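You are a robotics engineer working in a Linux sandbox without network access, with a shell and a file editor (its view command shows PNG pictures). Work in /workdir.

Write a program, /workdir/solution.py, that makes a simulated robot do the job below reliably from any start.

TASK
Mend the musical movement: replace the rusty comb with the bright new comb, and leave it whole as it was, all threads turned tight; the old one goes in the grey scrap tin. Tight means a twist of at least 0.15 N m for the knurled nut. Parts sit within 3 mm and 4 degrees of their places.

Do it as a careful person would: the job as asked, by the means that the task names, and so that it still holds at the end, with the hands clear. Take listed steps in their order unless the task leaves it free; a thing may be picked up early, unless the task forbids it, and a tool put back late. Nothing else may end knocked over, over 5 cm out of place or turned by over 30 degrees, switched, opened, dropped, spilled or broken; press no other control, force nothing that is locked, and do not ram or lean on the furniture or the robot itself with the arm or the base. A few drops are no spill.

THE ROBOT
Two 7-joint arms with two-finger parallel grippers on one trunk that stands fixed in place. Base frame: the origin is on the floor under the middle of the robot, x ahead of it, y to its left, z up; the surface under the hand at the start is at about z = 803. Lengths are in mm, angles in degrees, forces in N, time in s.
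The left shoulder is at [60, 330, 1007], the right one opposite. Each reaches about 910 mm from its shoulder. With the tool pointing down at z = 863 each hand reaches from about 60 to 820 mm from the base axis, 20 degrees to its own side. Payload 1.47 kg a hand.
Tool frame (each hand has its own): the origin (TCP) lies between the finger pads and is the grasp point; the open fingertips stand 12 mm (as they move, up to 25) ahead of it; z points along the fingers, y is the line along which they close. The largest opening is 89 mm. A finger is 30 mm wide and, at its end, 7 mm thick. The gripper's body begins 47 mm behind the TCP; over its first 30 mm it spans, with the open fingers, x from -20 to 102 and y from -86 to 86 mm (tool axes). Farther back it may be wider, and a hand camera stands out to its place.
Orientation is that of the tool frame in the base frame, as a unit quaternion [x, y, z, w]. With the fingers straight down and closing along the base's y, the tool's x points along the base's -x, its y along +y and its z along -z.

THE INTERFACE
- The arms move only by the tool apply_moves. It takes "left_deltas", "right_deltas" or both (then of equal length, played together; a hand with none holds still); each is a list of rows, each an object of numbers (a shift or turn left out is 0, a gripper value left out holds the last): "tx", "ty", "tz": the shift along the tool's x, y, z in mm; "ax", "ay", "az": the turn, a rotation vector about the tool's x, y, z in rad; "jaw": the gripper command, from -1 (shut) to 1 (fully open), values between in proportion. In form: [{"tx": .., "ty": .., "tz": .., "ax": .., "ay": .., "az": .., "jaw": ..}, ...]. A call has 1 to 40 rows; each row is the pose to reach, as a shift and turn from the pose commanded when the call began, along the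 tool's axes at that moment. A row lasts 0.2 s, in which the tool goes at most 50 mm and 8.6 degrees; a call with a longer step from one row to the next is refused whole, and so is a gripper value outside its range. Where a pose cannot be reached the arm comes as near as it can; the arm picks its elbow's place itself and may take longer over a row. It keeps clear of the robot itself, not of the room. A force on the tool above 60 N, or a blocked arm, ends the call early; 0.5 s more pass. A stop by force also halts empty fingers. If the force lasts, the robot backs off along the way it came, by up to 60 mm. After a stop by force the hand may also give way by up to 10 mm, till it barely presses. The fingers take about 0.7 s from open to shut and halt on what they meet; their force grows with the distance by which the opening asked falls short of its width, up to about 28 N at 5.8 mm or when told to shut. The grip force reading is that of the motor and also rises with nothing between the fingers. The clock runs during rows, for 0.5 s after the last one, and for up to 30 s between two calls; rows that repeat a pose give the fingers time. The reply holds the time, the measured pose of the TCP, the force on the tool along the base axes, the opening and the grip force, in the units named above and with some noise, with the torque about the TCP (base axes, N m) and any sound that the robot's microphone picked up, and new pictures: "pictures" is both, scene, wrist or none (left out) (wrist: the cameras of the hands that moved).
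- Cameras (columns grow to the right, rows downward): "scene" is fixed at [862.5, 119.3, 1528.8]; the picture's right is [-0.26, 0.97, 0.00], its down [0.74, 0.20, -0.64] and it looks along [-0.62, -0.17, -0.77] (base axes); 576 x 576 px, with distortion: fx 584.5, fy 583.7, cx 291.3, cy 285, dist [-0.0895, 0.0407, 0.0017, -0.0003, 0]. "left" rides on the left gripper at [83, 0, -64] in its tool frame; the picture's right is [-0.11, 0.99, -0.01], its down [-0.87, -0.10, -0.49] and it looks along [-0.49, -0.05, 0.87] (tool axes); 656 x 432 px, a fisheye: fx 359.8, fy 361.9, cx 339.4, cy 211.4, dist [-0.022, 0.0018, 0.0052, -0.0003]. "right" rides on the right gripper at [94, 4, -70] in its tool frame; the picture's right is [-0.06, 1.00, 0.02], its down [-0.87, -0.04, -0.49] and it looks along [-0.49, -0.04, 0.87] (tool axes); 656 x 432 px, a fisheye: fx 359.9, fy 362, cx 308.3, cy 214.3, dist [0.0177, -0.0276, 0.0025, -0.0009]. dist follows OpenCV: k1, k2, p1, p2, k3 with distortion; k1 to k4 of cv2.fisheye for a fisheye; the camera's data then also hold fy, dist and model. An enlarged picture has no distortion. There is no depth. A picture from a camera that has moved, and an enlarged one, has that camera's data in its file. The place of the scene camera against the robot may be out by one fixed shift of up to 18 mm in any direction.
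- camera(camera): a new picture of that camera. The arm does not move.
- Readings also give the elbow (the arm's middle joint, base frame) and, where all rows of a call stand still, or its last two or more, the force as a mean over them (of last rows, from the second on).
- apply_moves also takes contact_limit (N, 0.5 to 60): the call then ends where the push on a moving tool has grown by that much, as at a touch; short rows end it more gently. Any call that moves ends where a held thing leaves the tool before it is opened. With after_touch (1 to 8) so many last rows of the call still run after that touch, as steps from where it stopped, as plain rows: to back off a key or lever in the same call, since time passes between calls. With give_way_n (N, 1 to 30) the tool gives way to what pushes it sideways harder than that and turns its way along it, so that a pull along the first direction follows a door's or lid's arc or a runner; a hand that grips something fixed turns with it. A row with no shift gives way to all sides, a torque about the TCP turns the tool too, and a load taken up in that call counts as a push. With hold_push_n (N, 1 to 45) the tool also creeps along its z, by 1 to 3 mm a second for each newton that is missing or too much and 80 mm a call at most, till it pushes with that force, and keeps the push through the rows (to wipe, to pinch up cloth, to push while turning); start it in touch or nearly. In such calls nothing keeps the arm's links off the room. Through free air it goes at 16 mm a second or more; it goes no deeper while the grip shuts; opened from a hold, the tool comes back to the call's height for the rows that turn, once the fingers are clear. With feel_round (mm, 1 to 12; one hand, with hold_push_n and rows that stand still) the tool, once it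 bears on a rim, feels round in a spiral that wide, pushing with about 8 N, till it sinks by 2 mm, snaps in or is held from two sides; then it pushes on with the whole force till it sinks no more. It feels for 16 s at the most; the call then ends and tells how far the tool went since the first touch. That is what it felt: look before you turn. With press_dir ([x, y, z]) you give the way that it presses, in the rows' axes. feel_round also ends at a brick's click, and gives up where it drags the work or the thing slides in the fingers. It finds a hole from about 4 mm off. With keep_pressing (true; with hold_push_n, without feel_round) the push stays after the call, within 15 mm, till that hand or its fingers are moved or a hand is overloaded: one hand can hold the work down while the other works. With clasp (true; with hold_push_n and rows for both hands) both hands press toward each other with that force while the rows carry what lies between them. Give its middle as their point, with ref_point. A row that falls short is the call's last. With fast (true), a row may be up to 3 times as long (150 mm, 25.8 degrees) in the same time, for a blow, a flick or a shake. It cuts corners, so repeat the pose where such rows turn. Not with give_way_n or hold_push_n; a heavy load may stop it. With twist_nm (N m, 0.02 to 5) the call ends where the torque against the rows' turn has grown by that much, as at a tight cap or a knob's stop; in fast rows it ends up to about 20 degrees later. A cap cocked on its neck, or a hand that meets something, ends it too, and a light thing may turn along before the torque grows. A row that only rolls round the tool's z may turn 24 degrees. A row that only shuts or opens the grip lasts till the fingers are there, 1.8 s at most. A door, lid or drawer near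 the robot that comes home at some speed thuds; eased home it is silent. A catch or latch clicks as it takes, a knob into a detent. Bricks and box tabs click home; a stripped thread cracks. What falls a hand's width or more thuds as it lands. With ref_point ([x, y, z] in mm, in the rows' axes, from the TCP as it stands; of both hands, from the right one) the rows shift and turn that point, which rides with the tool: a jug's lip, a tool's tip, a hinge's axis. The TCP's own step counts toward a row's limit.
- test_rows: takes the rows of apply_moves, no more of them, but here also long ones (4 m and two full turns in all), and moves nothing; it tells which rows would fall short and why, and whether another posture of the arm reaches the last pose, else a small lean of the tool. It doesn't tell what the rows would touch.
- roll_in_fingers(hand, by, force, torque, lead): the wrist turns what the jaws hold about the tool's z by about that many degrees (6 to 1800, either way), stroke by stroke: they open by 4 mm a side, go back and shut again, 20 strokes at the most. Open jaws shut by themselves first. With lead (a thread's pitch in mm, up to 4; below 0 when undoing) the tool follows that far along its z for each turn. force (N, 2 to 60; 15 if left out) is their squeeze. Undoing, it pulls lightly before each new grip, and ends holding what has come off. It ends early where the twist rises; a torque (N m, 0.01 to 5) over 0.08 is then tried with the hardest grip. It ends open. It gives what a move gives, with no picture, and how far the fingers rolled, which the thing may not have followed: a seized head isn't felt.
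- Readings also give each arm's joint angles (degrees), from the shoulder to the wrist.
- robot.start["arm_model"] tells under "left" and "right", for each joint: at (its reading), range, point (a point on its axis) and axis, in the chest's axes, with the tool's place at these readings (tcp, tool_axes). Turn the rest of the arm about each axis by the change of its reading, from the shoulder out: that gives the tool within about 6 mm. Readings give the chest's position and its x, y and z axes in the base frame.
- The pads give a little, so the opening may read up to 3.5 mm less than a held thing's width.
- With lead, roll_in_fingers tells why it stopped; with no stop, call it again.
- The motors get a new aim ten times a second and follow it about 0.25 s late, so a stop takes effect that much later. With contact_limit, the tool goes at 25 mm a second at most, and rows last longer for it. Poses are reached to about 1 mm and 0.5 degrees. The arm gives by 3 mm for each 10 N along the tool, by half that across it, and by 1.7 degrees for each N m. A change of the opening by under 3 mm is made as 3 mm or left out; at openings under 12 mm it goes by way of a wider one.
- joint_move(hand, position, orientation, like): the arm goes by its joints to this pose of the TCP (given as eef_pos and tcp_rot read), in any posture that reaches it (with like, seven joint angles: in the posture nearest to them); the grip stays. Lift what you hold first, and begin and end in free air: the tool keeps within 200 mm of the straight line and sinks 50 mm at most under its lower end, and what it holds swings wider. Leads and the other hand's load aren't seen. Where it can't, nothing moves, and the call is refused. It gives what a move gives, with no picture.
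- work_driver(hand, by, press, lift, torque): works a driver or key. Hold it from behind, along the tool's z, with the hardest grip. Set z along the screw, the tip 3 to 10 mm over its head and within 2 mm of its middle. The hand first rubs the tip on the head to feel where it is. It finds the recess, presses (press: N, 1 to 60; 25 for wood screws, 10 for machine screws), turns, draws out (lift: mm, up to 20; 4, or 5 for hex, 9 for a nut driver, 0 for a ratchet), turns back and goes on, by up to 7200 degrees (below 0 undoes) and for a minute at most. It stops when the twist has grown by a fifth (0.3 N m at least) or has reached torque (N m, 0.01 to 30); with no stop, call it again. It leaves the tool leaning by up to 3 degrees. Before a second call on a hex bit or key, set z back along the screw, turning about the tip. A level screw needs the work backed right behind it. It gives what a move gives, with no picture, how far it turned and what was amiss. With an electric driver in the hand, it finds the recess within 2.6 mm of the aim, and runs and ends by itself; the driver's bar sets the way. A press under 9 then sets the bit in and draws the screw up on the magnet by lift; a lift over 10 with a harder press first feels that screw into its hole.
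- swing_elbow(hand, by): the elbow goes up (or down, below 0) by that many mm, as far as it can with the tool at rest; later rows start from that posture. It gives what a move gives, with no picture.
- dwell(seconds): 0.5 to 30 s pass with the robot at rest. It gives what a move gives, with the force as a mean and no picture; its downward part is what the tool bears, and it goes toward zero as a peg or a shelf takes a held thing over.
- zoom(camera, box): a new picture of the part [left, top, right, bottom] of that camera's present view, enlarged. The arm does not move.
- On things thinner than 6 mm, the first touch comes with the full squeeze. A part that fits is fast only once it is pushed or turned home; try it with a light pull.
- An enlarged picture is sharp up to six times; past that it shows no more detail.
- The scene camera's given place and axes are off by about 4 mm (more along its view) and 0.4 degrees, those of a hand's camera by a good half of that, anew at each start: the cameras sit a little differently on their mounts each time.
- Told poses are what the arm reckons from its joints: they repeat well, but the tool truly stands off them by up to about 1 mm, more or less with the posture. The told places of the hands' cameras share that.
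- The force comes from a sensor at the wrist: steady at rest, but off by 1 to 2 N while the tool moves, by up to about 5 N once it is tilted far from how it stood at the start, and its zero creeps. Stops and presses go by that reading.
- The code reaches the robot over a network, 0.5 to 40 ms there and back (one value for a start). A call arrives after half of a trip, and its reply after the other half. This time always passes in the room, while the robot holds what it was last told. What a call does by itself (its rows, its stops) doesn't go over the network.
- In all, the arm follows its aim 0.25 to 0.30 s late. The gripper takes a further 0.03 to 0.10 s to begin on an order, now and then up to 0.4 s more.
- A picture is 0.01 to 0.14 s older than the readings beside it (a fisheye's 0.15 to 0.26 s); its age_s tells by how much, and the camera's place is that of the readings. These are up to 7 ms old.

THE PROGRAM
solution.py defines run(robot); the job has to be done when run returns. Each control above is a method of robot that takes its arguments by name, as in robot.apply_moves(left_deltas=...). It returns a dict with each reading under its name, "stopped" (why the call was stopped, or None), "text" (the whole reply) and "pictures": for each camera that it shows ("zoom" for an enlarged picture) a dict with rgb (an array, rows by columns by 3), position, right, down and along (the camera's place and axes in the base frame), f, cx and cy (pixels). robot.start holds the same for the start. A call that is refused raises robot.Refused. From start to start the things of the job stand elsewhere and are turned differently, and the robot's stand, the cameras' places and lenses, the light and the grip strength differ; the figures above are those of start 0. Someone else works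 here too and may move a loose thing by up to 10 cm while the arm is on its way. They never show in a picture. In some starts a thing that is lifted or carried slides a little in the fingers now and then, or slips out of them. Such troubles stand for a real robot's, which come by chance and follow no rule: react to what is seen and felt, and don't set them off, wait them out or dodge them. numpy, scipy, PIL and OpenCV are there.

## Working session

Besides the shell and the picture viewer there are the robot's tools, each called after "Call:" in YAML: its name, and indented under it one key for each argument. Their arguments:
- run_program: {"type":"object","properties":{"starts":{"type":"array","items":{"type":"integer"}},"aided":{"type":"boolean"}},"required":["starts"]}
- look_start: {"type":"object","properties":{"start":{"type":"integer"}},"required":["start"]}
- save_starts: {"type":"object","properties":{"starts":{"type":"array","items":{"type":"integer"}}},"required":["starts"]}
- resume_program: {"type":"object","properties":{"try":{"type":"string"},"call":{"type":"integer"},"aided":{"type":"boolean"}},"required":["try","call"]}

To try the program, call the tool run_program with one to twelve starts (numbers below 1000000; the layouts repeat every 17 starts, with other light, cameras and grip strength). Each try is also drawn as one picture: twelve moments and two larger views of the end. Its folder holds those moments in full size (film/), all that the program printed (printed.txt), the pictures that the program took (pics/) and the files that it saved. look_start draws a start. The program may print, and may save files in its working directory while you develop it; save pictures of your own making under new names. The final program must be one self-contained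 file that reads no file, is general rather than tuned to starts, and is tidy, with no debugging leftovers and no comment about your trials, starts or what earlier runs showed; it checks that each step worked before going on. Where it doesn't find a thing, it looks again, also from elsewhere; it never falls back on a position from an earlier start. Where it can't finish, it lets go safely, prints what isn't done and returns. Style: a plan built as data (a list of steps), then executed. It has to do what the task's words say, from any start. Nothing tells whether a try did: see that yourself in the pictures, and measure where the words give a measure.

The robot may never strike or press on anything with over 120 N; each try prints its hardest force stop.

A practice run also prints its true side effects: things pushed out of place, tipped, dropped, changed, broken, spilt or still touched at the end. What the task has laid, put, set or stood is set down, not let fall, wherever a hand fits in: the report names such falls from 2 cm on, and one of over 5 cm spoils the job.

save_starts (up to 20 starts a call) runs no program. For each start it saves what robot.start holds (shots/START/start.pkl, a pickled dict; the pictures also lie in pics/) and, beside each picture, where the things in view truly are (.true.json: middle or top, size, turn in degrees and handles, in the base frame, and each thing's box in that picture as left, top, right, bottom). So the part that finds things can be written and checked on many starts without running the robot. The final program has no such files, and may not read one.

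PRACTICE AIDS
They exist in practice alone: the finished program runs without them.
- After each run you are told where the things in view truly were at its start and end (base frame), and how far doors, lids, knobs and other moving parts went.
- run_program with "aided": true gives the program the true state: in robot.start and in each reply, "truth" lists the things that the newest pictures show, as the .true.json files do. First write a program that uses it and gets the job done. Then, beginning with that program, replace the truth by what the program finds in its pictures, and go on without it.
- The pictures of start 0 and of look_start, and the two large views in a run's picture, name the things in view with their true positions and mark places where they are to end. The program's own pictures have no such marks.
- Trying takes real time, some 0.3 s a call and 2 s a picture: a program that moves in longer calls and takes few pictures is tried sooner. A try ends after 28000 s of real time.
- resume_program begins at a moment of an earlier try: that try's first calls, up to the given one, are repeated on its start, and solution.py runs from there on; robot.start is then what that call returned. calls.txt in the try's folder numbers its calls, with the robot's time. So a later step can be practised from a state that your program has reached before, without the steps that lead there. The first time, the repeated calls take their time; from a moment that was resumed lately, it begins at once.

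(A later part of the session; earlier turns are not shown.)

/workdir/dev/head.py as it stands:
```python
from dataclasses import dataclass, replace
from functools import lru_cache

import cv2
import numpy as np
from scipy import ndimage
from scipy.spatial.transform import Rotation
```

```bash
cd /workdir/dev; cat parts/90_plan.py; cat build.sh guard.py hooks.py drops.py sumry.py st.py resume.py
```

```text
# ----------------------------------------------------------------- the plan

PLAN = [
    ("find the things on the table", Mender.survey),
    ("feel the height of the table", Mender.touch_table),
    ("measure the movement", Mender.measure_movement),
    ("take off the cover", Mender.set_aside, "cover"),
    ("undo the first nut", Mender.unscrew, "first nut"),
    ("set the first nut aside", Mender.set_aside, "first nut"),
    ("undo the second nut", Mender.unscrew, "second nut"),
    ("set the second nut aside", Mender.set_aside, "second nut"),
    ("take off the clamp bar", Mender.set_aside, "clamp bar"),
    ("put the rusty comb in the tin", Mender.scrap, "rusty comb"),
    ("fit the new comb", Mender.fit, "new comb"),
    ("put the clamp bar back", Mender.fit, "clamp bar"),
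    ("put the second nut on its stud", Mender.fit, "second nut"),
    ("tighten the second nut", Mender.tighten, "second nut"),
    ("put the first nut on its stud", Mender.fit, "first nut"),
    ("tighten the first nut", Mender.tighten, "first nut"),
    ("put the cover back", Mender.fit, "cover"),
    ("take the hands away", Mender.withdraw),
]
ATTEMPTS = 5


def carry_out(robot, mender, title, skill, *arguments):
    """Tries one step a few times; tells whether it worked."""
    for attempt in range(ATTEMPTS):
        try:
            if attempt:
                mender.recover()
            skill(mender, *arguments)
            return True
        except (Trouble, robot.Refused) as trouble:
            print(f"{title}: {trouble}")
    return False


def run(robot):
    mender = Mender(robot)
    for index, step in enumerate(PLAN):
        if not carry_out(robot, mender, *step):
            carry_out(robot, mender, "let go", Mender.give_up)
            print("Not done:", "; ".join(title for title, *_ in PLAN[index:]))
            return
    print("The movement is mended.")
#!/bin/sh
cd /workdir
if [ "$1" = final ]; then cat dev/head.py dev/parts/*.py > solution.py
else cat dev/head.py dev/parts/*.py dev/guard.py dev/hooks.py > solution.py; [ -n "$1" ] && printf '%s\n' "$1" >> solution.py; fi
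python3 -c "import solution" && python3 -m pyflakes solution.py 2>/dev/null; wc -l solution.py


import time as _time, pickle as _pickle, os as _os
class Guard:
    """development watchdog and recorder"""
    def __init__(s, robot, calls=250, secs=900):
        s._r = robot; s._n = 0; s._calls = calls; s._t0 = _time.time(); s._secs = secs
        s.start = robot.start; s.Refused = robot.Refused; s.tag = ''; s.state = None; s.truth = None; s.toolx = None; s._last = robot.start
        _os.makedirs('rec', exist_ok=True); s._log = open('moves.txt', 'w'); s._save(robot.start)
    def _save(s, rep):
        if rep.get('pictures'):
            s.truth = rep.get('truth')
            pics = {c: dict(p, rgb=cv2.imencode('.png', p['rgb'])[1]) for c, p in rep['pictures'].items()}
            _pickle.dump(dict(pictures=pics, truth=rep.get('truth'), tag=s.tag, state=s.state, last={k: v for k, v in s._last.items() if k not in ('pictures', 'truth', 'text')}), open(f'rec/{s._n:03d}.pkl', 'wb'))
    def __getattr__(s, name):
        f = getattr(s._r, name)
        def call(**kw):
            s._n += 1
            if s._n > s._calls or _time.time() - s._t0 > s._secs: raise SystemError('watchdog')
            rep = f(**kw)
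            if 'left_eef_pos' in rep: s._last = rep
            for h in ('left', 'right'):
                if h + '_deltas' in kw:
                    print(s._n, h, 't', rep['time'], 'real', round(_time.time() - s._t0), 'rows', len(kw[h + '_deltas']), {k: v for k, v in kw.items() if 'deltas' not in k}, 'p', rep[h+'_eef_pos'], 'F', rep[h+'_contact_force'], 'M', rep[h+'_moment'], 'open', rep[h+'_opening'], 'J', rep[h+'_joint angles'], rep['stopped'] or '', {k: v for k, v in rep.items() if 'sound' in k or 'hear' in k} or '', file=s._log, flush=True)
            s._save(rep)
            return rep
        return call


# ======== development hooks
def _log(*a): print(_G._n if _G else 0, *a, file=_LOG, flush=True)
_G = None; _LOG = None; _TRUTH = {}
def _fmt(p): return f"({p.p[0]:.1f} {p.p[1]:.1f} {p.p[2]:.1f} y{p.yaw:.1f} t{p.tilt:.1f})"
def _wrap(cls, name, after):
    f = getattr(cls, name)
    def g(*a, **k):
        r = f(*a, **k); after(r, *a, **k); return r
    setattr(cls, name, g)
def _after_fit(r, b, views, thing, guess, spread, *a):
    d = guess.inverse() @ r[1]; _FITS.append(f"{r[0]:.2f}")
_FITS = []
def _after_rec(r, b, view, thing, *a, **k):
    extra = ''
    if isinstance(thing.carrier, Arm): extra = 'inhand ' + _fmt(thing.local)
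    elif thing.carrier: extra = 'local ' + _fmt(thing.seat.inverse() @ thing.local)
    ts = [t for t in _G.truth or [] if thing.name.split()[-1] in t['name'] and 'foot_top_z' in t and 'walnut' not in t['name']]
    if ts:
        c = thing.pose(thing.limits.mean(0) * [1, 1, 0]); t = min(ts, key=lambda t: np.linalg.norm(np.r_[t['centre'][:2], t['foot_top_z'][0]] - c))
        e = c - np.r_[t['centre'][:2], t['foot_top_z'][0]]; e = e @ turn('z', heading(view.pose.p - c) if np.linalg.norm((view.pose.p - c)[:2]) > 30 and False else heading(-view.pose.R[:, 1] * 0 + _G.toolx))
        extra += f" ERR {e[0]:.1f} {e[1]:.1f} {e[2]:.1f} y{wrap(thing.pose.yaw - t['yaw']):.0f} T{t['tilt']}"
    _log('  see', thing.name, r, ' '.join(_FITS), _fmt(thing.pose), f'hue {thing.hue(view, thing.pose):.2f}', extra); _FITS.clear()
_wrap(Bench, 'fit', _after_fit); _wrap(Bench, 'recognise', _after_rec); _wrap(Bench, 'recognise_seated', _after_rec); _wrap(Bench, 'recognise_held', _after_rec); _wrap(Bench, 'gauge', lambda r, b, v, t: _after_rec('gauge', b, v, t))
def _after_tumbled(r, b, views, t, mid, rad):
    best = max(_FITS or ['']); _FITS.clear(); _FITS.append(f'r{rad} best {best} up {t.pose.R[2, 2]:.2f} {getattr(t.carrier, "name", "")}'); _after_rec(r, b, views[0], t)
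_wrap(Bench, 'recognise_tumbled', _after_tumbled)
_wrap(Room, 'any_grip', lambda r, room, *a: _log('  any', r and (r[0].side, f'w {r[1].width:.1f} cost {r[1].cost:.0f} block {room.blocking(r[1]):.0f}', _fmt(room.thing.pose @ r[1].tool), [round(c) for c, _ in attitudes(room.thing, r[1], a[1])]), 'cpu', round(_time.process_time())))
_wrap(Bench, 'discover', lambda r, b, v, t, z: _log('  discover', t.name, r, _fmt(t.pose) if r else ''))
_wrap(Bench, 'measure_movement', lambda r, b, v: (_log('  measure', r, _FITS, b.movement.scale[0], _fmt(b.movement.pose)), _FITS.clear()))
_wrap(Arm, 'calibrate', lambda r, a, *x: _log('  lens', a.side, a.lens_error.round(2)))
_wrap(Mender, 'pull_tight', lambda r, m, a: _log('  twist', r))
_wrap(Mender, 'lower', lambda r, m, a, g, *x: _log('  lower', a.held.name, round(r, 1), _fmt(g), f'up {g.R[2, 2]:.2f} tool tilt {a.pose.tilt:.0f}' if g.R[2, 2] < 0.99 else ''))
_wrap(Mender, 'close_on', lambda tool, m, a, t, g: _log('  grip', t.name, a.side, a.opening, f'w {g.width:.1f} roll {a.roll(tool):.0f} tilt {tool.tilt:.0f} stretch {a.stretch(tool):.0f} dz {a.pose.p[2]-tool.p[2]:.1f}'))
_look = Arm.look
def _look2(self, points=None):
    b = _M.bench; _G.toolx = self.pose.R[:, 0]
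    _G.state = dict(side=self.side, lens_error=self.lens_error, z=b.table.z if b.table else None, lost=[t.name for t in b.things if t.lost],
        things={t.name: (t.local.p, t.local.R, t.scale, getattr(t.carrier, 'name', None) or getattr(t.carrier, 'side', None)) for t in b.things})
    return _look(self, points)
Arm.look = _look2
_carry_out = carry_out
def carry_out(robot, mender, title, *a):
    global _M
    _M = mender; robot.tag = title; _log('STEP', title, 't', robot._last['time'], 'real', round(_time.time() - robot._t0), 'cpu', round(_time.process_time()))
    print('#', title, file=robot._log)
    if title == 'measure the movement':
        t = mender.bench.table; _pickle.dump(dict(bare=t.bare, inland=t.inland.astype('f2'), heights=t.heights.astype('u1')), open('table.pkl', 'wb'))
    return _carry_out(robot, mender, title, *a)
_Trouble_init = Trouble.__init__
def _tinit(self, *a): _Trouble_init(self, *a); _log('TROUBLE', *a)
Trouble.__init__ = _tinit
_run = run
def run(robot):
    global _G, _LOG
    _LOG = open('log.txt', 'w'); _G = Guard(robot, CALLS, SECS)
    _run(_G)
    _log('END t', _G._last['time'], 'real', round(_time.time() - _G._t0), 'cpu', round(_time.process_time()))
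CALLS, SECS = 1100, 4000

# ======== drop injection
_rng = np.random.default_rng()
_STEPS = [p[0] for p in PLAN if p[1] in (Mender.set_aside, Mender.scrap, Mender.fit)]
_TODO = set(_rng.choice(_STEPS, NDROP, replace=False))
_carry = Mender.carry_over
def _carry2(m, arm, goals):
    if _G.tag not in _TODO or arm.held.lost: return _carry(m, arm, goals)
    _TODO.discard(_G.tag); t = arm.held; b = m.bench
    got = []; arm.follow = lambda poses: got.extend(poses)
    try: _carry(m, arm, goals)
    finally: del arm.follow
    d = np.cumsum([0] + [a.distance_to(c) for a, c in zip(got, got[1:])])
    k = int(np.clip(np.searchsorted(d, _rng.uniform(0.1, 0.9) * d[-1]), 2, 36)); got = (got + [got[-1]] * 3)[:k + 2]
    rows = []
    for pose in got:
        s = arm.aim.inverse() @ pose; rows.append(dict(zip(ROW_KEYS, np.r_[s.p, Rotation.from_matrix(s.R).as_rotvec()].round(5).tolist())))
    rows[k - 1]['jaw'] = 2 * (t.width + 14) / 89 - 1
    arm.note(arm.robot.apply_moves(**{arm.side + '_deltas': rows})); arm.aim = arm.pose
    _log('DROP', t.name, 'at local', b.movement.pose.inverse()((got[k] @ t.local).p).round())
    arm.set_jaws(0)
    raise Trouble('not dropped')
Mender.carry_over = _carry2
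import sys,glob,re
for f in sorted(glob.glob(f'/workdir/runs/{sys.argv[1]}*/log.txt')):
    L=open(f).read().splitlines(); s=f.split('/')[3]
    low=[l.split()[-6] for l in L if ' lower ' in l]; tw=[l.split()[-1][:4] for l in L if ' twist ' in l]
    print(s,'L',int(s.split('start')[1])%17,'lower',' '.join(low),'tw',tw,'unseen',sum(' False ' in l for l in L),L[-1].split('END')[-1] if 'END' in L[-1] else 'NO END')
    for l in [l for l in L if 'TROUBLE' in l][:6]: print('     ',l)
from lib import *
import json
np.set_printoptions(suppress=True,linewidth=200,precision=2)
class Rb: start=pickle.load(open('/workdir/shots/0/start.pkl','rb'))
def state(run,n):
    """mender and view as they were at picture n"""
    r=load(f'/workdir/runs/{run}/rec/{n:03d}.pkl'); m=Mender(Rb); b=m.bench; s=r['state']
    for a in m.arms: a.note(r['last']); a.aim=a.pose
    arm=[a for a in m.arms if a.side==s['side']][0]; arm.lens_error=s['lens_error']
    by={t.name:t for t in (b.movement,b.tin,*b.parts.values())}; by.update({a.side:a for a in m.arms})
    for k,(p,R,sc,c) in s['things'].items():
        t=by[k]; t.local=Pose(p,R); t.scale=sc; t.carrier=by.get(c)
        if c in('left','right'): t.carrier.held=t
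    t=Table.__new__(Table); t.z=s['z']
    if t.z:
        t.points=grid(*[t.CORNER[k]+t.CELL*np.arange(t.CELLS[k]) for k in (0,1)],[t.z]).reshape(*t.CELLS,3)
        for k,v in pickle.load(open(f'/workdir/runs/{run}/table.pkl','rb')).items(): setattr(t,k,v if k=='bare' else v.astype(float))
        b.table=t
    v=arm.view_of(list(r['pictures'].values())[0]); v.truth=r['truth']
    return m,arm,v
def overlay(m,v,names=None,k=1):
    im=None
    for t in m.bench.things:
        if names is None or t.name in names: im=draw(v,t.pose(t.edges),im=im,k=k)
    return im
def save(ims,cols=3,h=480):
    ims=[cv2.resize(i,(int(i.shape[1]*h/i.shape[0]),h),interpolation=cv2.INTER_AREA) for i in ims]
    rows=[np.hstack(ims[i:i+cols]) for i in range(0,len(ims),cols)]; W=max(r.shape[1] for r in rows)
    cv2.imwrite('/workdir/dev/v.png',np.vstack([np.pad(r,((0,0),(0,W-r.shape[1]),(0,0))) for r in rows])[...,::-1])
def tr(v,name): return [(t['centre'],t['yaw'],t['tilt']) for t in v.truth or [] if name in t['name'] and 'centre' in t]
"""resume.py RUN CALL 'step title' [extra.py]: dev build that goes on from a recorded state"""
import sys,glob,pickle,base64,zlib,subprocess,re
from lib import load
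import numpy as np
run,call,title=sys.argv[1],int(sys.argv[2]),sys.argv[3]
ns=[int(f[-7:-4]) for f in sorted(glob.glob(f'../runs/{run}/rec/*.pkl'))]
n=max(k for k in ns if k<=call+1) if len(sys.argv)<6 else int(sys.argv[5])
s=pickle.load(open(f'../runs/{run}/rec/{n:03d}.pkl','rb'))['state']
lens={m[1]:np.array(m[2].split(),float) for m in re.finditer(r'lens (\w+) \[(.*?)\]',open(f'../runs/{run}/log.txt').read())}
am=pickle.load(open('/workdir/shots/0/start.pkl','rb'))['arm_model']
blob=base64.b64encode(zlib.compress(pickle.dumps((s,lens,am,pickle.load(open(f'../runs/{run}/table.pkl','rb')))))).decode()
dz=-1.4 if int(run[:3])<=20 else 0
extra=open(sys.argv[4]).read() if len(sys.argv)>4 and sys.argv[4]!='-' else ''
subprocess.run(['sh','build.sh','CALLS, SECS = 700, 2400'])
open('../solution.py','a').write(f'''
import base64 as _b64, zlib as _z
_S,_LENS,_AM,_TAB=_pickle.loads(_z.decompress(_b64.b64decode("{blob}")))
_minit=Mender.__init__
def _mi(m,robot):
    st=dict(robot.start); st['arm_model']=_AM; st['pictures']={{c:robot._r.camera(camera=c)['pictures'][c] for c in ('left','right')}}
    if 'left_eef_pos' not in st: st.update({{k:v for k,v in robot._r.dwell(seconds=0.5).items() if k!='pictures'}})
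    robot.start=st; robot._last=st; _minit(m,robot); b=m.bench
    by={{t.name:t for t in (b.movement,b.tin,*b.parts.values())}}; by.update({{a.side:a for a in m.arms}})
    for a in m.arms: a.lens_error=_LENS[a.side]; a.resting=bool(np.linalg.norm(a.pose.p[:2]-[300,420*a.outward])<10); _log('  lens',a.side,a.lens_error)
    for k,(p,R,sc,c) in _S['things'].items():
        t=by[k]; t.local=Pose(p,R); t.scale=sc; t.carrier=by.get(c)
        if c in('left','right'): t.carrier.held=t; t.carrier.grip=usual_grips(t)[0]
        t.lost=k in _S.get('lost',())
    t=Table.__new__(Table); t.z=_S['z']
    t.points=grid(*[t.CORNER[k]+t.CELL*np.arange(t.CELLS[k]) for k in (0,1)],[t.z]).reshape(*t.CELLS,3)
    for k,v in _TAB.items(): setattr(t,k,v if k=='bare' else v.astype(float))
    b.table=t; _pickle.dump(_TAB,open('table.pkl','wb'))
    if {dz}: b.lay_table_at(t.z+{dz})
    for a in m.arms:
        try: a.check_grip()
        except Trouble: pass
Mender.__init__=_mi
PLAN=[('recover',Mender.recover)]+PLAN[[p[0] for p in PLAN].index({title!r}):]
'''+extra)
```

```bash
cd /workdir/runs; for s in 173 157 120 178; do echo "== $s"; awk '/DROP cover/{f=1} f' 025_start$s/log.txt | cut -c1-190 | head -14; done
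```

```text
== 173
41 DROP cover at local [-76.  63.  70.]
42 TROUBLE the cover slipped out of the fingers
53   see cover False r100 best 0.56 up 1.00  (656.1 -227.9 868.6 y-174.2 t0.3) hue -0.43  ERR 34.9 -49.9 69.6 y-4 T90
62   see cover False r100 best 0.40 up 1.00  (656.1 -227.9 868.6 y-174.2 t0.3) hue nan  ERR 46.3 -39.6 69.6 y-4 T90
71   see cover False r100 best 0.54 up 1.00  (656.1 -227.9 868.6 y-174.2 t0.3) hue -0.41  ERR 22.9 -56.4 69.6 y-4 T90
83   see cover False r100 best 0.46 up 1.00  (656.1 -227.9 868.6 y-174.2 t0.3) hue nan  ERR 32.4 -51.6 69.6 y-4 T90
92   see cover False r100 best 0.62 up 1.00  (656.1 -227.9 868.6 y-174.2 t0.3) hue nan  ERR 37.0 -48.4 69.6 y-4 T90
101   see cover False r100 best 0.43 up 1.00  (656.1 -227.9 868.6 y-174.2 t0.3) hue nan  ERR 47.6 -38.0 69.6 y-4 T90
110   see cover False r100 best 0.54 up 1.00  (656.1 -227.9 868.6 y-174.2 t0.3) hue nan  ERR 16.5 -58.6 69.6 y-4 T90
119   see cover False r100 best 0.40 up 1.00  (656.1 -227.9 868.6 y-174.2 t0.3) hue nan  ERR 45.8 -40.2 69.6 y-4 T90
128   see cover False r100 best 0.18 up 1.00  (656.1 -227.9 868.6 y-174.2 t0.3) hue nan  ERR 27.1 -54.6 69.6 y-4 T90
128 TROUBLE the cover is not to be seen
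138   see cover False r100 best 0.56 up 1.00  (656.1 -227.9 868.6 y-174.2 t0.3) hue -0.50  ERR 35.2 -49.7 69.6 y-4 T90
147   see cover False r100 best 0.41 up 1.00  (656.1 -227.9 868.6 y-174.2 t0.3) hue nan  ERR 46.4 -39.5 69.6 y-4 T90
== 157
37 DROP cover at local [-151.   -7.   86.]
38 TROUBLE the cover slipped out of the fingers
49   see cover False r100 best 0.44 up 1.00  (739.3 -284.0 866.8 y151.8 t0.1) hue -0.74  ERR -112.5 -33.9 71.8 y8 T70
58   see cover False r100 best 0.46 up 1.00  (739.3 -284.0 866.8 y151.8 t0.1) hue nan  ERR -102.4 -57.5 71.8 y8 T70
67   see cover False r100 best 0.53 up 1.00  (739.3 -284.0 866.8 y151.8 t0.1) hue nan  ERR -117.1 -9.3 71.8 y8 T70
76   see cover False r100 best 0.47 up 1.00  (739.3 -284.0 866.8 y151.8 t0.1) hue nan  ERR -113.1 -31.6 71.8 y8 T70
85   see cover False r100 best 0.33 up 1.00  (739.3 -284.0 866.8 y151.8 t0.1) hue nan  ERR -112.0 -35.4 71.8 y8 T70
94   see cover False r100 best 0.43 up 1.00  (739.3 -284.0 866.8 y151.8 t0.1) hue nan  ERR -99.6 -62.3 71.8 y8 T70
103   see cover False r100 best 0.45 up 1.00  (739.3 -284.0 866.8 y151.8 t0.1) hue nan  ERR -117.5 -0.7 71.8 y8 T70
115   see cover False r100 best 0.26 up 1.00  (739.3 -284.0 866.8 y151.8 t0.1) hue nan  ERR -103.9 -54.8 71.8 y8 T70
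124   see cover False r100 best 0.33 up 1.00  (739.3 -284.0 866.8 y151.8 t0.1) hue nan  ERR -116.5 -15.3 71.8 y8 T70
124 TROUBLE the cover is not to be seen
134   see cover False r100 best 0.42 up 1.00  (739.3 -284.0 866.8 y151.8 t0.1) hue -0.74  ERR -112.5 -33.9 71.8 y8 T70
143   see cover False r100 best 0.45 up 1.00  (739.3 -284.0 866.8 y151.8 t0.1) hue nan  ERR -102.4 -57.5 71.8 y8 T70
== 120
41 DROP cover at local [-178.   12.   70.]
42 TROUBLE the cover slipped out of the fingers
53   see cover False r100 best 0.45 up 1.00  (591.0 301.4 853.2 y-78.4 t0.1) hue -1.03  ERR 36.6 73.0 52.2 y-3 T67
62   see cover False r100 best 0.41 up 1.00  (591.0 301.4 853.2 y-78.4 t0.1) hue -0.91  ERR 15.7 80.2 52.2 y-3 T67
71   see cover False r100 best 0.36 up 1.00  (591.0 301.4 853.2 y-78.4 t0.1) hue -1.12  ERR 55.2 60.2 52.2 y-3 T67
83   see cover False r100 best  up 1.00  (591.0 301.4 853.2 y-78.4 t0.1) hue nan  ERR 34.9 73.8 52.2 y-3 T67
92   see cover False r100 best 0.49 up 1.00  (591.0 301.4 853.2 y-78.4 t0.1) hue nan  ERR 37.5 72.5 52.2 y-3 T67
101   see cover False r100 best 0.36 up 1.00  (591.0 301.4 853.2 y-78.4 t0.1) hue nan  ERR 6.3 81.4 52.2 y-3 T67
110   see cover False r100 best 0.30 up 1.00  (591.0 301.4 853.2 y-78.4 t0.1) hue nan  ERR 59.9 55.5 52.2 y-3 T67
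119   see cover False r100 best 0.50 up 1.00  (591.0 301.4 853.2 y-78.4 t0.1) hue nan  ERR 21.2 78.9 52.2 y-3 T67
128   see cover False r100 best 0.32 up 1.00  (591.0 301.4 853.2 y-78.4 t0.1) hue nan  ERR 52.2 62.8 52.2 y-3 T67
128 TROUBLE the cover is not to be seen
138   see cover False r100 best 0.43 up 1.00  (591.0 301.4 853.2 y-78.4 t0.1) hue -1.02  ERR 36.3 73.2 52.2 y-3 T67
147   see cover False r100 best 0.40 up 1.00  (591.0 301.4 853.2 y-78.4 t0.1) hue -0.91  ERR 15.9 80.1 52.2 y-3 T67
== 178
```

```bash
cd /workdir/dev; cat lib.py; cat fall.py; ls ../runs/025_start173 ../runs/025_start173/film
```

```text
import glob as _g
from rec import *
for _f in ['/workdir/dev/head.py']+sorted(_g.glob('/workdir/dev/parts/*.py')): exec(compile(open(_f).read(),_f,'exec'))
def truths(R):
    T={}
    for r in R:
        for t in r['truth'] or []: T.setdefault(t['name'],t)
    return T
def tool(s,side): return Pose(s[side+'_eef_pos'],Rotation.from_quat(s[side+'_tcp_rot']).as_matrix())
def draw(v,edges,solids=(),col=(0,255,0),im=None,k=1):
    if im is None: im=cv2.resize(v.rgb,None,fx=k,fy=k,interpolation=cv2.INTER_CUBIC)
    m=edges.mean(1); ok=v.sees(m,solids)
    for p in v.project(m[ok])[0]: cv2.circle(im,tuple((((p+.5)*k-.5)*16).round().astype(int).tolist()),14,col,-1,cv2.LINE_AA,4)
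    return im
from st import *
import re,sys,time
from multiprocessing import Pool
cv2.setNumThreads(1)
def cases():
    J=[]
    for f in sorted(glob.glob('../runs/019*/log.txt')):
        for l in open(f):
            m=re.match(r'(\d+) DROP (.*?) at local',l)
            if m: J.append((f.split('/')[2],int(m[1]),m[2]))
    return J
def setup(j):
    run,n,name=j
    fs=[int(f[-7:-4]) for f in sorted(glob.glob(f'../runs/{run}/rec/*.pkl')) if int(f[-7:-4])<=n][-4:]
    S=[state(run,k) for k in fs]; m=S[0][0]; b=m.bench; b.lay_table_at(b.table.z-1.4); t=b.parts[name]; mid=t.pose.p.copy()
    order=['first nut','second nut','clamp bar','rusty comb','new comb','cover']
    for o in order[:order.index(name)]: b.parts[o].local=None
    return m,t,[s[2] for s in S],mid
def go(j):
    m,t,V,mid=setup(j); b=m.bench; t0=time.time()
    T=[x for x in V[0].truth or [] if ' '.join(j[2].split()[-2 if 'comb' in j[2] else -1:]) in x['name'] and 'foot_top_z' in x and 'walnut' not in x['name']]
    F=[]; import builtins
    def mx(*a,**k):
        if k.get('key') is first and isinstance(a[0],list): F[:]=sorted(a[0],key=first)[::-1]
        return builtins.max(*a,**k)
    Bench.fit.__globals__['max']=mx
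    ok=b.recognise_tumbled(V,t,mid,95); c=t.limits.mean(0)
    o=f'{j[0][-3:]} {j[1]} {j[2]:10s} {time.time()-t0:.0f}s '
    if F:
        s,p=F[0]; o+=f'{s:.2f} tilt {np.degrees(np.arccos(p.R[2,2])):.0f} next {max([f[0] for f in F if np.linalg.norm(f[1](c)-p(c))>5 or f[1].R[:,2]@p.R[:,2]<0.9 and "bar" not in j[2]],default=0):.2f}'
        if T: x=min(T,key=lambda x:np.linalg.norm(x['centre']-p(c))); o+=f" err {np.linalg.norm(x['centre']-p(c)):.1f} T{x['tilt']} off {np.abs(x['centre']-mid)[:2].max():.0f}"
        v=V[0]; im=draw(v,p(t.all_edges),t.solids(p,True)); u=v.project(p(c))[0].astype(int); r=int((t.limits[1,0]+14)/v.pixel_size(p.p))
        im=np.pad(im,((900,900),(900,900),(0,0)))[u[1]+900-r:u[1]+900+r,u[0]+900-r:u[0]+900+r]; im=cv2.resize(im,(200,200),interpolation=cv2.INTER_AREA)
    else: im=np.zeros((200,200,3),'u1')
    cv2.putText(im,f'{j[0][-3:]} {j[1]} {F[0][0] if F else 0:.2f}',(2,14),0,0.5,(0,0,255),2)
    return o,im
if __name__=='__main__':
    J=[j for j in cases() if any(a in f'{j[0]} {j[1]} {j[2]}' for a in sys.argv[1:])]
    with Pool(2) as P: R=P.map(go,J,1)
    print('\n'.join(r[0] for r in R)); save([r[1] for r in R],7,200)
../runs/025_start173:
calls.txt
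film
film.png
log.txt
moves.txt
pics
printed.txt
rec
solution.py
table.pkl

../runs/025_start173/film:
00_0s.png
01_28s.png
02_77s.png
03_128s.png
04_170s.png
05_227s.png
06_300s.png
07_383s.png
08_481s.png
09_685s.png
10_861s.png
11_1025s.png
```

```bash
cd /workdir/runs; for s in 178 176 160; do echo "== $s"; awk '/DROP/{f=1} f' 025_start$s/log.txt | grep -v "see movement\|see scrap" | sed 's/hue [-0-9.na]*//' | cut -c1-150 | head -48; done
```

```text
== 178
== 176
40 DROP cover at local [-148.   50.   52.]
41 TROUBLE the cover slipped out of the fingers
52   see cover True r100 best 0.66 up 1.00  (756.6 59.3 796.7 y-117.3 t0.0)   ERR -0.5 -0.8 -0.3 y1 T0
61   see cover True r28 best 0.62 up 1.00  (756.5 59.6 796.7 y-117.6 t0.0)   ERR -0.2 -0.6 -0.3 y0 T0
61 STEP undo the first nut t 160.7 real 265 cpu 55
64   see first nut True 0.90 0.90 0.91 0.24 (544.7 103.5 857.0 y-157.8 t0.0)  local (0.0 -0.0 0.9 y-0.0 t0.0) ERR 0.8 1.3 0.0 y134 T0
67   grip first nut left 22.4 w 23.1 roll -132 tilt 0 stretch 476 dz 0.0
120   see first nut gauge 0.89 (544.0 105.4 865.2 y-157.8 t0.1)  inhand (2.3 -0.1 27.9 y-95.1 t0.6) ERR 0.4 -0.2 1.2 y179 T0
121 STEP set the first nut aside t 272.4 real 428 cpu 57
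125   lower first nut 1.2 (432.0 108.0 796.7 y10.2 t0.0) 
128   see first nut True 0.85 0.85 (432.7 109.3 796.7 y10.2 t0.0)   ERR 0.7 -0.4 -0.3 y179 T0
128 STEP undo the second nut t 288.2 real 448 cpu 59
131   see second nut True 0.90 0.90 0.89 0.23 (594.7 123.7 858.0 y-157.6 t0.0)  local (-0.0 -0.0 1.8 y-0.0 t0.0) ERR 0.9 1.1 -0.0 y9 T0
136   grip second nut left 22.7 w 23.1 roll -132 tilt 0 stretch 513 dz -0.0
175   see second nut gauge 0.86 (595.3 122.9 864.9 y-157.6 t0.2)  inhand (-0.4 -0.0 27.9 y-91.6 t0.1) ERR -0.2 -0.2 -0.1 y-135 T0
176 STEP set the second nut aside t 369.9 real 566 cpu 60
180   lower second nut -0.2 (432.0 -162.0 796.7 y70.4 t0.0) 
183   see second nut True 0.84 0.84 (431.7 -163.1 796.7 y70.4 t0.0)   ERR 0.1 -1.1 -0.3 y-135 T0
183 STEP take off the clamp bar t 384.6 real 588 cpu 62
186   see clamp bar True 0.76 (569.9 112.9 848.4 y-157.5 t0.0)  local (-0.0 0.0 0.0 y0.0 t0.0) ERR -0.2 -0.1 -0.6 y1 T0
189   grip clamp bar left 15.7 w 15.6 roll 46 tilt 0 stretch 492 dz 0.1
190   see clamp bar gauge 0.85 (569.5 112.6 848.4 y-157.8 t0.3)  inhand (-1.0 0.1 25.9 y-179.6 t0.2) ERR -0.6 -0.2 -0.6 y-1 T0
195   lower clamp bar 0.1 (708.0 186.0 796.7 y178.5 t0.0) 
198   see clamp bar True 0.92 0.92 (709.4 185.6 796.7 y179.0 t0.0)   ERR 0.4 -0.4 -0.3 y-0 T0
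198 STEP put the rusty comb in the tin t 413.0 real 618 cpu 65
201   see rusty comb True 0.79 (569.7 112.7 836.8 y-157.5 t0.0)  local (0.0 -0.0 0.0 y0.0 t0.0) ERR 0.3 -1.0 -0.2 y0 T0
204   grip rusty comb left 21.3 w 21.2 roll 46 tilt 0 stretch 490 dz 0.6
205   see rusty comb gauge 0.77 (569.6 112.8 836.8 y-157.5 t0.1)  inhand (0.2 0.3 29.9 y179.9 t0.5) ERR -0.7 -0.6 -0.2 y0 T0
212   lower rusty comb 1.1 (385.1 1.5 799.8 y-4.6 t0.0) 
215   see rusty comb True 0.89 0.89 (386.2 1.1 799.8 y-4.6 t0.0)   ERR -0.1 0.6 -1.2 y0 T0
217 STEP fit the new comb t 453.8 real 665 cpu 67
220   see new comb True 0.91 0.91 (362.5 140.9 796.7 y-92.0 t0.0)   ERR -0.5 0.2 -0.3 y0 T0
223   grip new comb left 21.3 w 21.2 roll 120 tilt 0 stretch 288 dz -0.2
224   see new comb gauge 0.94 (361.9 140.5 796.7 y-91.7 t0.3)  inhand (-0.5 -0.1 29.1 y179.9 t0.0) ERR -0.8 -0.3 -0.3 y0 T0
226 DROP new comb at local [ 54. -56.  82.]
227 TROUBLE the new comb slipped out of the fingers
238   see new comb True r100 best 0.84 up -1.00  (471.8 150.1 807.1 y-137.4 t1.5)   ERR -1.2 -0.4 9.9 y-0 T180
247   see new comb True r28 best 0.88 up -1.00  (472.2 150.2 807.7 y-137.4 t0.5)   ERR -1.0 -0.7 10.7 y-0 T180
247   any ('left', 'w 42.0 cost 51 block 0', '(467.7 160.2 824.8 y-137.2 t20.0)', [714, 641, 837]) cpu 84
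252   grip new comb left 42.0 w 42.0 roll -115 tilt 20 stretch 339 dz 0.2
257   lower new comb 0.9 (351.1 141.9 841.1 y-1.5 t83.8) up -0.11 tool tilt 64
259 TROUBLE the left arm was stopped: the arm fell short
260 TROUBLE the left arm was stopped: the arm fell short
261 TROUBLE the left arm was stopped: the arm fell short
262 TROUBLE the left arm was stopped: the arm fell short
262 STEP let go t 561.5 real 781 cpu 85
263 TROUBLE the left arm was stopped: the arm fell short
264 TROUBLE the left arm was stopped: the arm fell short
== 160
208 DROP clamp bar at local [-112.  -17.   75.]
209 TROUBLE the clamp bar slipped out of the fingers
220   see clamp bar True r100 best 0.90 up 1.00  (705.1 198.6 800.9 y-17.2 t0.0)   ERR -0.3 -0.2 -0.1 y-0 T0
229   see clamp bar True r28 best 0.91 up 1.00  (705.0 198.7 800.9 y-17.1 t0.0)   ERR -0.3 -0.0 -0.1 y-0 T0
229 STEP put the rusty comb in the tin t 461.7 real 680 cpu 62
232   see rusty comb True 0.82 (642.4 77.5 840.9 y-112.6 t0.0)  local (-0.0 -0.0 0.0 y0.0 t0.0) ERR 0.8 -0.6 -0.1 y0 T0
236   grip rusty comb left 21.6 w 21.2 roll 91 tilt 0 stretch 569 dz -0.6
237   see rusty comb gauge 0.82 (642.5 77.1 840.9 y-112.8 t0.3)  inhand (-0.3 0.2 28.7 y180.0 t0.1) ERR 0.1 0.0 -0.1 y0 T0
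241 DROP rusty comb at local [204. -14.  43.]
242 TROUBLE the rusty comb slipped out of the fingers
256   see rusty comb True r100 best 0.92 up 1.00  (573.4 -114.1 804.5 y-133.4 t0.6)   ERR -0.2 0.2 0.4 y1 T0
265   see rusty comb True r28 best 0.90 up 1.00  (573.2 -114.1 804.8 y-133.4 t0.6)   ERR -0.1 0.3 0.7 y1 T0
267 STEP fit the new comb t 556.6 real 779 cpu 81
273   see new comb True 0.94 0.94 (498.6 -27.4 800.9 y-118.4 t0.0)   ERR 0.5 -0.1 -0.1 y-0 T0
276   grip new comb left 21.2 w 21.2 roll -79 tilt 0 stretch 495 dz -0.2
277   see new comb gauge 0.94 (498.3 -27.5 800.9 y-118.2 t0.2)  inhand (0.2 0.2 29.1 y-0.1 t0.4) ERR 0.6 -0.3 -0.1 y-0 T0
279 TROUBLE the new comb slipped out of the fingers
290   see new comb True r100 best 0.73 up 0.26  (517.6 11.1 809.8 y-117.7 t75.0)   ERR 0.0 -5.9 18.8 y0 T90
299   see new comb False r28 best 0.43 up 0.26  (517.6 11.1 809.8 y-117.7 t75.0)   ERR 0.3 -5.9 18.8 y0 T90
311   see new comb False r100 best 0.69 up 0.26  (517.6 11.1 809.8 y-117.7 t75.0)   ERR -4.7 -3.6 18.8 y0 T90
323   see new comb True r100 best 0.78 up -0.34  (612.4 91.7 856.3 y66.4 t70.1)   ERR 105.0 -70.4 45.6 y-176 T90
332   see new comb True r28 best 0.70 up -0.01  (605.5 82.3 843.9 y-112.6 t89.5)   ERR 96.3 -55.1 33.2 y5 T90
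332   any ('left', 'w 11.6 cost 2 block 0', '(611.5 81.2 866.7 y-112.8 t0.5)', [270, 420, 300]) cpu 121
337 TROUBLE the fingers did not close on the new comb
348   see new comb True r100 best 0.72 up -0.28  (506.6 15.4 812.3 y62.5 t73.9)   ERR -1.1 5.7 21.2 y-179 T90
357   see new comb True r28 best 0.68 up 0.01  (519.9 10.0 811.1 y-118.0 t89.4)   ERR 0.4 -5.9 20.4 y-0 T90
357   any ('right', 'w 11.6 cost 25 block 0', '(517.3 17.1 828.4 y62.0 t0.6)', [422, 294, 314]) cpu 134
365   grip new comb right 11.5 w 11.6 roll 25 tilt 1 stretch 504 dz -0.0
370   lower new comb -0.5 (546.7 -26.9 817.3 y91.4 t38.6) up 0.78 tool tilt 56
385   see new comb True r100 best 0.90 up -0.95  (565.8 -37.5 822.0 y171.9 t18.4)   ERR 1.3 -0.5 22.6 y-0 T163
394   see new comb True r28 best 0.90 up -0.95  (565.9 -37.6 822.4 y171.8 t18.5)   ERR 1.2 -0.5 23.0 y-0 T163
394   any ('left', 'w 42.0 cost 92 block 0', '(543.3 -20.2 831.0 y-11.2 t13.7)', [761, 883, 690]) cpu 150
402   grip new comb left 42.1 w 42.0 roll 25 tilt 14 stretch 502 dz -0.4
407   lower new comb -0.3 (529.4 -54.6 844.7 y-136.6 t61.5) up -0.48 tool tilt 49
421   see new comb True r100 best 0.92 up -1.00  (534.7 -53.4 812.1 y-139.8 t1.4)   ERR 0.4 -0.3 10.8 y0 T180
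430   see new comb True r28 best 0.92 up -1.00  (534.7 -53.5 811.9 y-139.9 t1.4)   ERR 0.3 -0.3 10.7 y0 T180
430   any ('right', 'w 42.0 cost 108 block 0', '(518.6 -53.2 827.7 y42.6 t60.0)', [552, 600]) cpu 165
435   grip new comb right 42.1 w 42.0 roll 10 tilt 60 stretch 307 dz -0.1
440   lower new comb 2.9 (524.9 -27.9 845.3 y31.4 t84.1) up -0.10 tool tilt 25
454   see new comb False r100 best 0.72 up -0.10  (524.9 -27.9 845.3 y31.4 t84.1)   ERR 6.3 0.9 45.2 y161 T90
463   see new comb False r100 best 0.60 up -0.10  (524.9 -27.9 845.3 y31.4 t84.1)   ERR 5.9 2.5 45.2 y161 T90
475   see new comb False r100 best 0.35 up -0.10  (524.9 -27.9 845.3 y31.4 t84.1)   ERR 2.8 5.8 45.2 y161 T90
487   see new comb False r100 best  up -0.10  (524.9 -27.9 845.3 y31.4 t84.1)   ERR 6.4 -0.4 45.2 y161 T90
496   see new comb False r100 best 0.66 up -0.10  (524.9 -27.9 845.3 y31.4 t84.1)   ERR 6.2 1.5 45.2 y161 T90
505   see new comb False r100 best  up -0.10  (524.9 -27.9 845.3 y31.4 t84.1)   ERR 6.2 1.7 45.2 y161 T90
514   see new comb False r100 best 0.56 up -0.10  (524.9 -27.9 845.3 y31.4 t84.1)   ERR 5.7 2.9 45.2 y161 T90
526   see new comb True r100 best 0.85 up -0.26  (621.1 95.2 856.1 y-111.0 t74.9)   ERR 160.8 -39.5 45.2 y19 T90
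535   see new comb False r28 best 0.58 up -0.26  (621.1 95.2 856.1 y-111.0 t74.9)   ERR 162.9 -30.0 45.2 y19 T90
```

```bash
cd /workdir/runs; grep -E "^(25[3-9]|26[0-4]) " 025_start176/moves.txt | sed 's/ real [0-9]*//; s/ M \[[^]]*\]//' | cut -c1-230; echo; grep -n "TROUBLE" 025_start178/log.txt | head -3; awk '/TROUBLE/{f=1} f' 025_start178/log.txt | sed 's/hue [-0-9.na]*//' | cut -c1-150 | head -14; grep -B1 -A1 "fell short" 025_start163/log.txt | cut -c1-120 | head -8
```

```text
253 left t 545.5 rows 7 {'contact_limit': 7} p [468.2, 160.0, 844.1] F [0.1, -0.2, -1.6] open 42.0 J [32.8, 2.9, -4.2, 138.3, -32.5, 36.2, -82.8]  
254 left t 552.6 rows 25 {} p [331.1, 146.1, 852.2] F [-0.3, 1.9, -2.8] open 42.0 J [71.1, -75.7, -113.0, 172.8, -169.7, 19.5, 71.3]  
255 left t 553.8 rows 3 {} p [331.1, 146.1, 852.3] F [-0.2, 1.9, -2.7] open 42.0 J [71.1, -75.7, -113.0, 172.8, -169.7, 19.5, 71.3]  
256 left t 555.9 rows 9 {'contact_limit': 3} p [331.3, 145.8, 841.1] F [-0.5, 2.3, -0.7] open 42.0 J [72.4, -76.9, -116.6, 171.9, -173.3, 20.2, 71.5] stopped in row 8 (left hand): the force on the tool changed by as much as was as
257 left t 556.9 rows 2 {} p [330.6, 146.0, 841.1] F [0.6, 1.8, 3.6] open 42.0 J [72.1, -77.1, -117.1, 171.8, -174.4, 19.8, 71.5]  
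258 left t 558.3 rows 1 {} p [330.5, 146.0, 841.1] F [-0.6, 1.7, -1.2] open 52.4 J [72.1, -77.1, -117.2, 171.8, -174.4, 19.8, 71.4]  
259 left t 559.2 rows 7 {} p [330.3, 146.1, 883.1] F [-0.4, 1.7, -1.3] open 52.4 J [66.7, -73.9, -103.3, 175.3, -159.2, 17.7, 69.5]  
260 left t 560.0 rows 6 {} p [330.5, 146.4, 884.1] F [-0.4, 1.9, -1.3] open 52.4 J [66.6, -73.9, -103.0, 175.4, -159.1, 17.6, 69.5]  
261 left t 560.8 rows 6 {} p [330.5, 146.4, 884.0] F [-0.2, 1.8, -1.4] open 52.4 J [66.6, -73.9, -103.1, 175.4, -159.1, 17.6, 69.5]  
262 left t 561.5 rows 6 {} p [330.5, 146.4, 884.1] F [-0.5, 1.9, -1.2] open 52.4 J [66.6, -73.9, -103.1, 175.4, -159.1, 17.6, 69.5]  
263 left t 562.3 rows 6 {} p [330.5, 146.4, 884.0] F [-0.4, 1.8, -1.3] open 52.4 J [66.6, -73.9, -103.1, 175.4, -159.1, 17.6, 69.5]  
264 left t 563.1 rows 6 {} p [330.5, 146.4, 884.0] F [-0.3, 1.7, -1.4] open 52.4 J [66.6, -73.9, -103.1, 175.4, -159.1, 17.6, 69.5]  

15:39 TROUBLE the cover slipped out of the fingers
20:68 TROUBLE no place for the cover is within reach
21:69 TROUBLE no place for the cover is within reach
39 TROUBLE the cover slipped out of the fingers
50   see cover True r100 best 0.80 up 1.00  (686.6 32.2 833.9 y-149.7 t0.2)   ERR 0.9 0.8 0.9 y0 T0
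59   see cover True r28 best 0.75 up 1.00  (687.0 32.3 834.2 y-149.8 t0.1)   ERR 1.1 0.6 1.2 y0 T0
59   any ('right', 'w 18.9 cost 20 block 0', '(681.4 29.1 926.3 y30.2 t20.0)', [26]) cpu 52
67   grip cover right 18.9 w 18.9 roll 0 tilt 20 stretch 576 dz -0.2
68 TROUBLE no place for the cover is within reach
69 TROUBLE no place for the cover is within reach
70 TROUBLE no place for the cover is within reach
71 TROUBLE no place for the cover is within reach
71 STEP let go t 193.1 real 307 cpu 55
71 TROUBLE no place for the cover is within reach
79 END t 215.0 real 325 cpu 56
622   see new comb False r28 best 0.52 up 0.05  (469.0 34.0 810.6 y-3.9 t87.0) hue -0.61  ERR 3.9 2.4 20.5 y-180 T90
626 TROUBLE the right arm was stopped: the arm fell short
626 STEP let go t 1579.8 real 1789 cpu 327
```

```bash
cd /workdir/runs; for s in 144 129 163 161; do echo "== $s"; awk '/DROP/{f=1} f' 025_start$s/log.txt | grep  "DROP\|TROUBLE\|any\| r100\| r28\|tool tilt" | sed 's/hue [-0-9.na]*//' | cut -c1-135 | head -$([ $s = 144 ] && echo 34 || echo 18); done
```

```text
== 144
46 DROP cover at local [-162.   53.   48.]
47 TROUBLE the cover slipped out of the fingers
58   see cover True r100 best 0.69 up 1.00  (884.0 59.0 807.9 y-90.1 t0.0)   ERR -0.3 1.0 0.9 y-0 T0
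67   see cover True r28 best 0.67 up 1.00  (884.0 59.3 807.9 y-90.2 t0.0)   ERR -0.0 1.0 0.9 y-0 T0
129 DROP first nut at local [ 73. -58.  40.]
130 TROUBLE the first nut slipped out of the fingers
141   see first nut True r100 best 0.92 up 1.00  (593.4 65.6 830.6 y-4.3 t1.5)   ERR 0.7 -0.1 1.6 y-138 T0
150   see first nut True r28 best 0.88 up 1.00  (593.2 65.5 830.8 y-4.2 t1.0)   ERR 0.6 0.0 1.8 y-138 T0
150   any ('left', 'w 22.9 cost 2 block 0', '(593.0 65.1 858.7 y-34.2 t0.9)', [3]) cpu 67
172   see first nut True r100 best 0.91 up 1.00  (534.8 35.6 807.9 y27.1 t0.0)   ERR 0.4 0.4 0.9 y-122 T0
184   see first nut True r28 best 0.86 up 1.00  (534.8 35.5 807.9 y81.5 t0.0)   ERR 0.3 0.5 0.9 y-68 T0
262 DROP clamp bar at local [ 86. -85.  32.]
263 TROUBLE the clamp bar slipped out of the fingers
274   see clamp bar True r100 best 0.93 up 1.00  (574.7 80.4 807.9 y-166.8 t0.0)   ERR 0.2 0.5 0.9 y0 T0
283   see clamp bar True r28 best 0.90 up 1.00  (574.8 80.2 807.9 y-166.6 t0.0)   ERR 0.0 0.3 0.9 y0 T0
283   any ('left', 'w 15.4 cost 64 block 150', '(543.2 72.6 833.5 y-166.6 t0.0)', [0]) cpu 92
305   see clamp bar True r100 best 0.92 up 1.00  (540.8 83.8 807.9 y-168.4 t0.0)   ERR -0.2 0.1 0.9 y1 T0
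314   see clamp bar True r28 best 0.87 up 1.00  (540.4 84.0 807.9 y-168.4 t0.0)   ERR -0.3 0.5 0.9 y1 T0
389 DROP second nut at local [ 99. -31.  45.]
390 TROUBLE the second nut slipped out of the fingers
401   see second nut True r100 best 0.94 up 1.00  (549.4 17.5 807.9 y-3.9 t0.0)   ERR 0.1 0.7 0.9 y113 T0
410   see second nut True r28 best 0.92 up 1.00  (549.4 17.3 807.9 y67.9 t0.0)   ERR -0.1 0.6 0.9 y-175 T0
415 TROUBLE the fingers met something on their way to the second nut
422 TROUBLE the fingers met something on their way to the second nut
424   any ('left', 'w 22.9 cost 98 block 0', '(551.6 12.6 841.8 y-67.1 t0.0)', [0]) cpu 118
428 TROUBLE the fingers met something on their way to the second nut
439   see second nut True r100 best 0.93 up 1.00  (550.0 17.0 807.9 y177.8 t0.0)   ERR 0.0 0.0 0.9 y-65 T0
448   see second nut True r28 best 0.92 up 1.00  (549.6 17.4 807.9 y-4.3 t0.0)   ERR 0.1 0.6 0.9 y113 T0
448   any ('left', 'w 22.9 cost 68 block 5', '(548.2 20.3 840.1 y-64.3 t20.0)', [27]) cpu 128
453 TROUBLE the fingers met something on their way to the second nut
== 129
108 DROP first nut at local [-27. -62.  82.]
109 TROUBLE the first nut slipped out of the fingers
120   see first nut True r100 best 0.87 up -1.00  (588.6 -1.0 813.0 y-106.0 t1.1)  
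129   see first nut True r28 best 0.80 up -1.00  (588.6 -1.3 812.9 y-162.4 t0.7)  
129   any ('right', 'w 22.1 cost 48 block 0', '(590.9 3.3 827.3 y62.6 t0.3)', [835, 953, 761]) cpu 56
139   lower first nut -0.8 (318.2 35.6 816.4 y117.6 t63.8) up -0.44 tool tilt 63
153   see first nut True r100 best 0.84 up -1.00  (337.8 36.7 813.4 y84.6 t1.7)  
162   see first nut True r28 best 0.75 up -1.00  (337.6 36.8 814.2 y-106.1 t0.3)  
162   any ('left', 'w 22.1 cost 180 block 0', '(326.0 48.8 826.7 y-46.5 t60.0)', [582, 599]) cpu 64
169 TROUBLE the first nut slipped out of the fingers
183   see first nut True r100 best 0.89 up 1.00  (334.7 30.4 800.8 y-92.6 t0.0)   ERR 0.8 -0.2 0.8 y116 T0
192   see first nut True r28 best 0.86 up 1.00  (334.0 30.6 800.8 y-36.5 t0.0)   ERR 0.4 0.4 0.8 y173 T0
260 TROUBLE the second nut slipped out of the fingers
274   see second nut True r100 best 0.73 up 0.37  (529.8 -46.0 868.1 y165.4 t68.6)   ERR 50.0 -204.0 68.1 y14 T0
286   see second nut True r28 best 0.77 up 0.39  (538.0 -71.4 863.1 y166.3 t67.0)   ERR -192.9 -121.1 63.1 y15 T0
286   any ('left', 'w 22.1 cost 70 block 0', '(543.5 -50.3 880.3 y-101.4 t60.0)', [12]) cpu 86
294 TROUBLE the fingers did not close on the second nut
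308   see second nut True r100 best 0.84 up -0.23  (578.2 -77.0 853.9 y-104.8 t76.8)   ERR -211.0 -162.9 53.9 y104 T0
== 163
169 DROP second nut at local [-84. -62.  43.]
170 TROUBLE the second nut slipped out of the fingers
181   see second nut True r100 best 0.92 up 1.00  (577.3 11.8 799.9 y-107.1 t0.0)   ERR -0.3 -0.2 -0.1 y58 T0
193   see second nut True r28 best 0.86 up 1.00  (576.7 12.2 799.9 y98.6 t0.0)   ERR 0.0 0.4 -0.1 y-96 T0
259 DROP new comb at local [ 93. -68.  79.]
260 TROUBLE the new comb slipped out of the fingers
274   see new comb True r100 best 0.75 up 0.01  (468.3 23.9 810.1 y174.1 t89.6)   ERR -4.1 4.7 20.0 y-2 T90
286   see new comb False r28 best 0.51 up 0.01  (468.3 23.9 810.1 y174.1 t89.6)   ERR -5.7 -2.5 20.0 y-2 T90
298   see new comb False r100 best 0.66 up 0.01  (468.3 23.9 810.1 y174.1 t89.6)   ERR -5.2 3.5 20.0 y-2 T90
307   see new comb True r100 best 0.77 up 0.38  (332.2 76.1 834.3 y-9.6 t67.8)   ERR 134.1 53.4 25.2 y174 T90
319   see new comb False r28 best  up 0.38  (332.2 76.1 834.3 y-9.6 t67.8)   ERR -54.0 133.9 25.2 y174 T90
331   see new comb False r100 best 0.47 up 0.38  (332.2 76.1 834.3 y-9.6 t67.8)   ERR 108.5 95.3 25.2 y174 T90
340   see new comb False r100 best 0.64 up 0.38  (332.2 76.1 834.3 y-9.6 t67.8)   ERR 111.7 91.4 25.2 y174 T90
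352   see new comb False r100 best  up 0.38  (332.2 76.1 834.3 y-9.6 t67.8)   ERR -33.8 140.3 25.2 y174 T90
364   see new comb False r100 best 0.68 up 0.38  (332.2 76.1 834.3 y-9.6 t67.8)   ERR 85.5 116.3 25.2 y174 T90
364 TROUBLE the new comb is not to be seen
377   see new comb False r100 best  up 0.38  (332.2 76.1 834.3 y-9.6 t67.8)   ERR -54.0 133.9 25.2 y174 T90
389   see new comb False r100 best 0.82 up 0.38  (332.2 76.1 834.3 y-9.6 t67.8)   ERR 130.0 62.7 25.2 y174 T90
== 161
41 DROP cover at local [-94.   3.  85.]
42 TROUBLE the cover slipped out of the fingers
53   see cover True r100 best 0.71 up 0.94  (759.5 71.5 837.2 y-148.1 t20.7)   ERR -12.1 9.1 30.2 y-0 T22
62   see cover True r28 best 0.65 up 0.93  (759.3 71.4 837.0 y-148.3 t21.2)   ERR -12.4 9.1 30.0 y-0 T22
62   any ('left', 'w 18.9 cost 47 block 0', '(776.7 85.5 925.2 y20.8 t30.4)', [54, 63, 183]) cpu 53
85   see cover True r100 best 0.71 up 1.00  (870.6 95.3 807.1 y-155.5 t0.0)   ERR -0.5 -0.7 0.1 y1 T0
94   see cover True r28 best 0.68 up 1.00  (870.6 95.0 807.1 y-155.4 t0.0)   ERR -0.8 -0.9 0.1 y1 T0
233 DROP second nut at local [ 69. -32.  68.]
234 TROUBLE the second nut slipped out of the fingers
245   see second nut True r100 best 0.92 up 1.00  (604.9 45.0 832.3 y-46.2 t0.9)   ERR -0.1 0.1 -0.7 y-47 T0
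254   see second nut True r28 best 0.87 up 1.00  (604.8 45.1 832.5 y-5.4 t1.2)   ERR -0.0 0.3 -0.5 y-6 T0
254   any ('left', 'w 22.9 cost 3 block 0', '(604.7 44.5 860.4 y-5.4 t1.2)', [1]) cpu 81
275   see second nut True r100 best 0.91 up 1.00  (534.6 11.1 807.1 y40.2 t0.0)   ERR -0.9 -0.1 0.1 y106 T0
284   see second nut True r28 best 0.85 up 1.00  (534.7 11.2 807.1 y121.8 t0.0)   ERR -0.9 -0.2 0.1 y-172 T0
337 DROP new comb at local [ 54. -41.  81.]
338 TROUBLE the new comb slipped out of the fingers
349   see new comb False r100 best 0.77 up 1.00  (618.4 56.5 888.2 y-121.2 t0.3)   ERR 167.5 -51.0 77.2 y50 T0
361   see new comb True r100 best 0.86 up -0.27  (692.4 -13.4 870.9 y-148.5 t74.1)   ERR -8.8 -189.6 51.3 y22 T0
```

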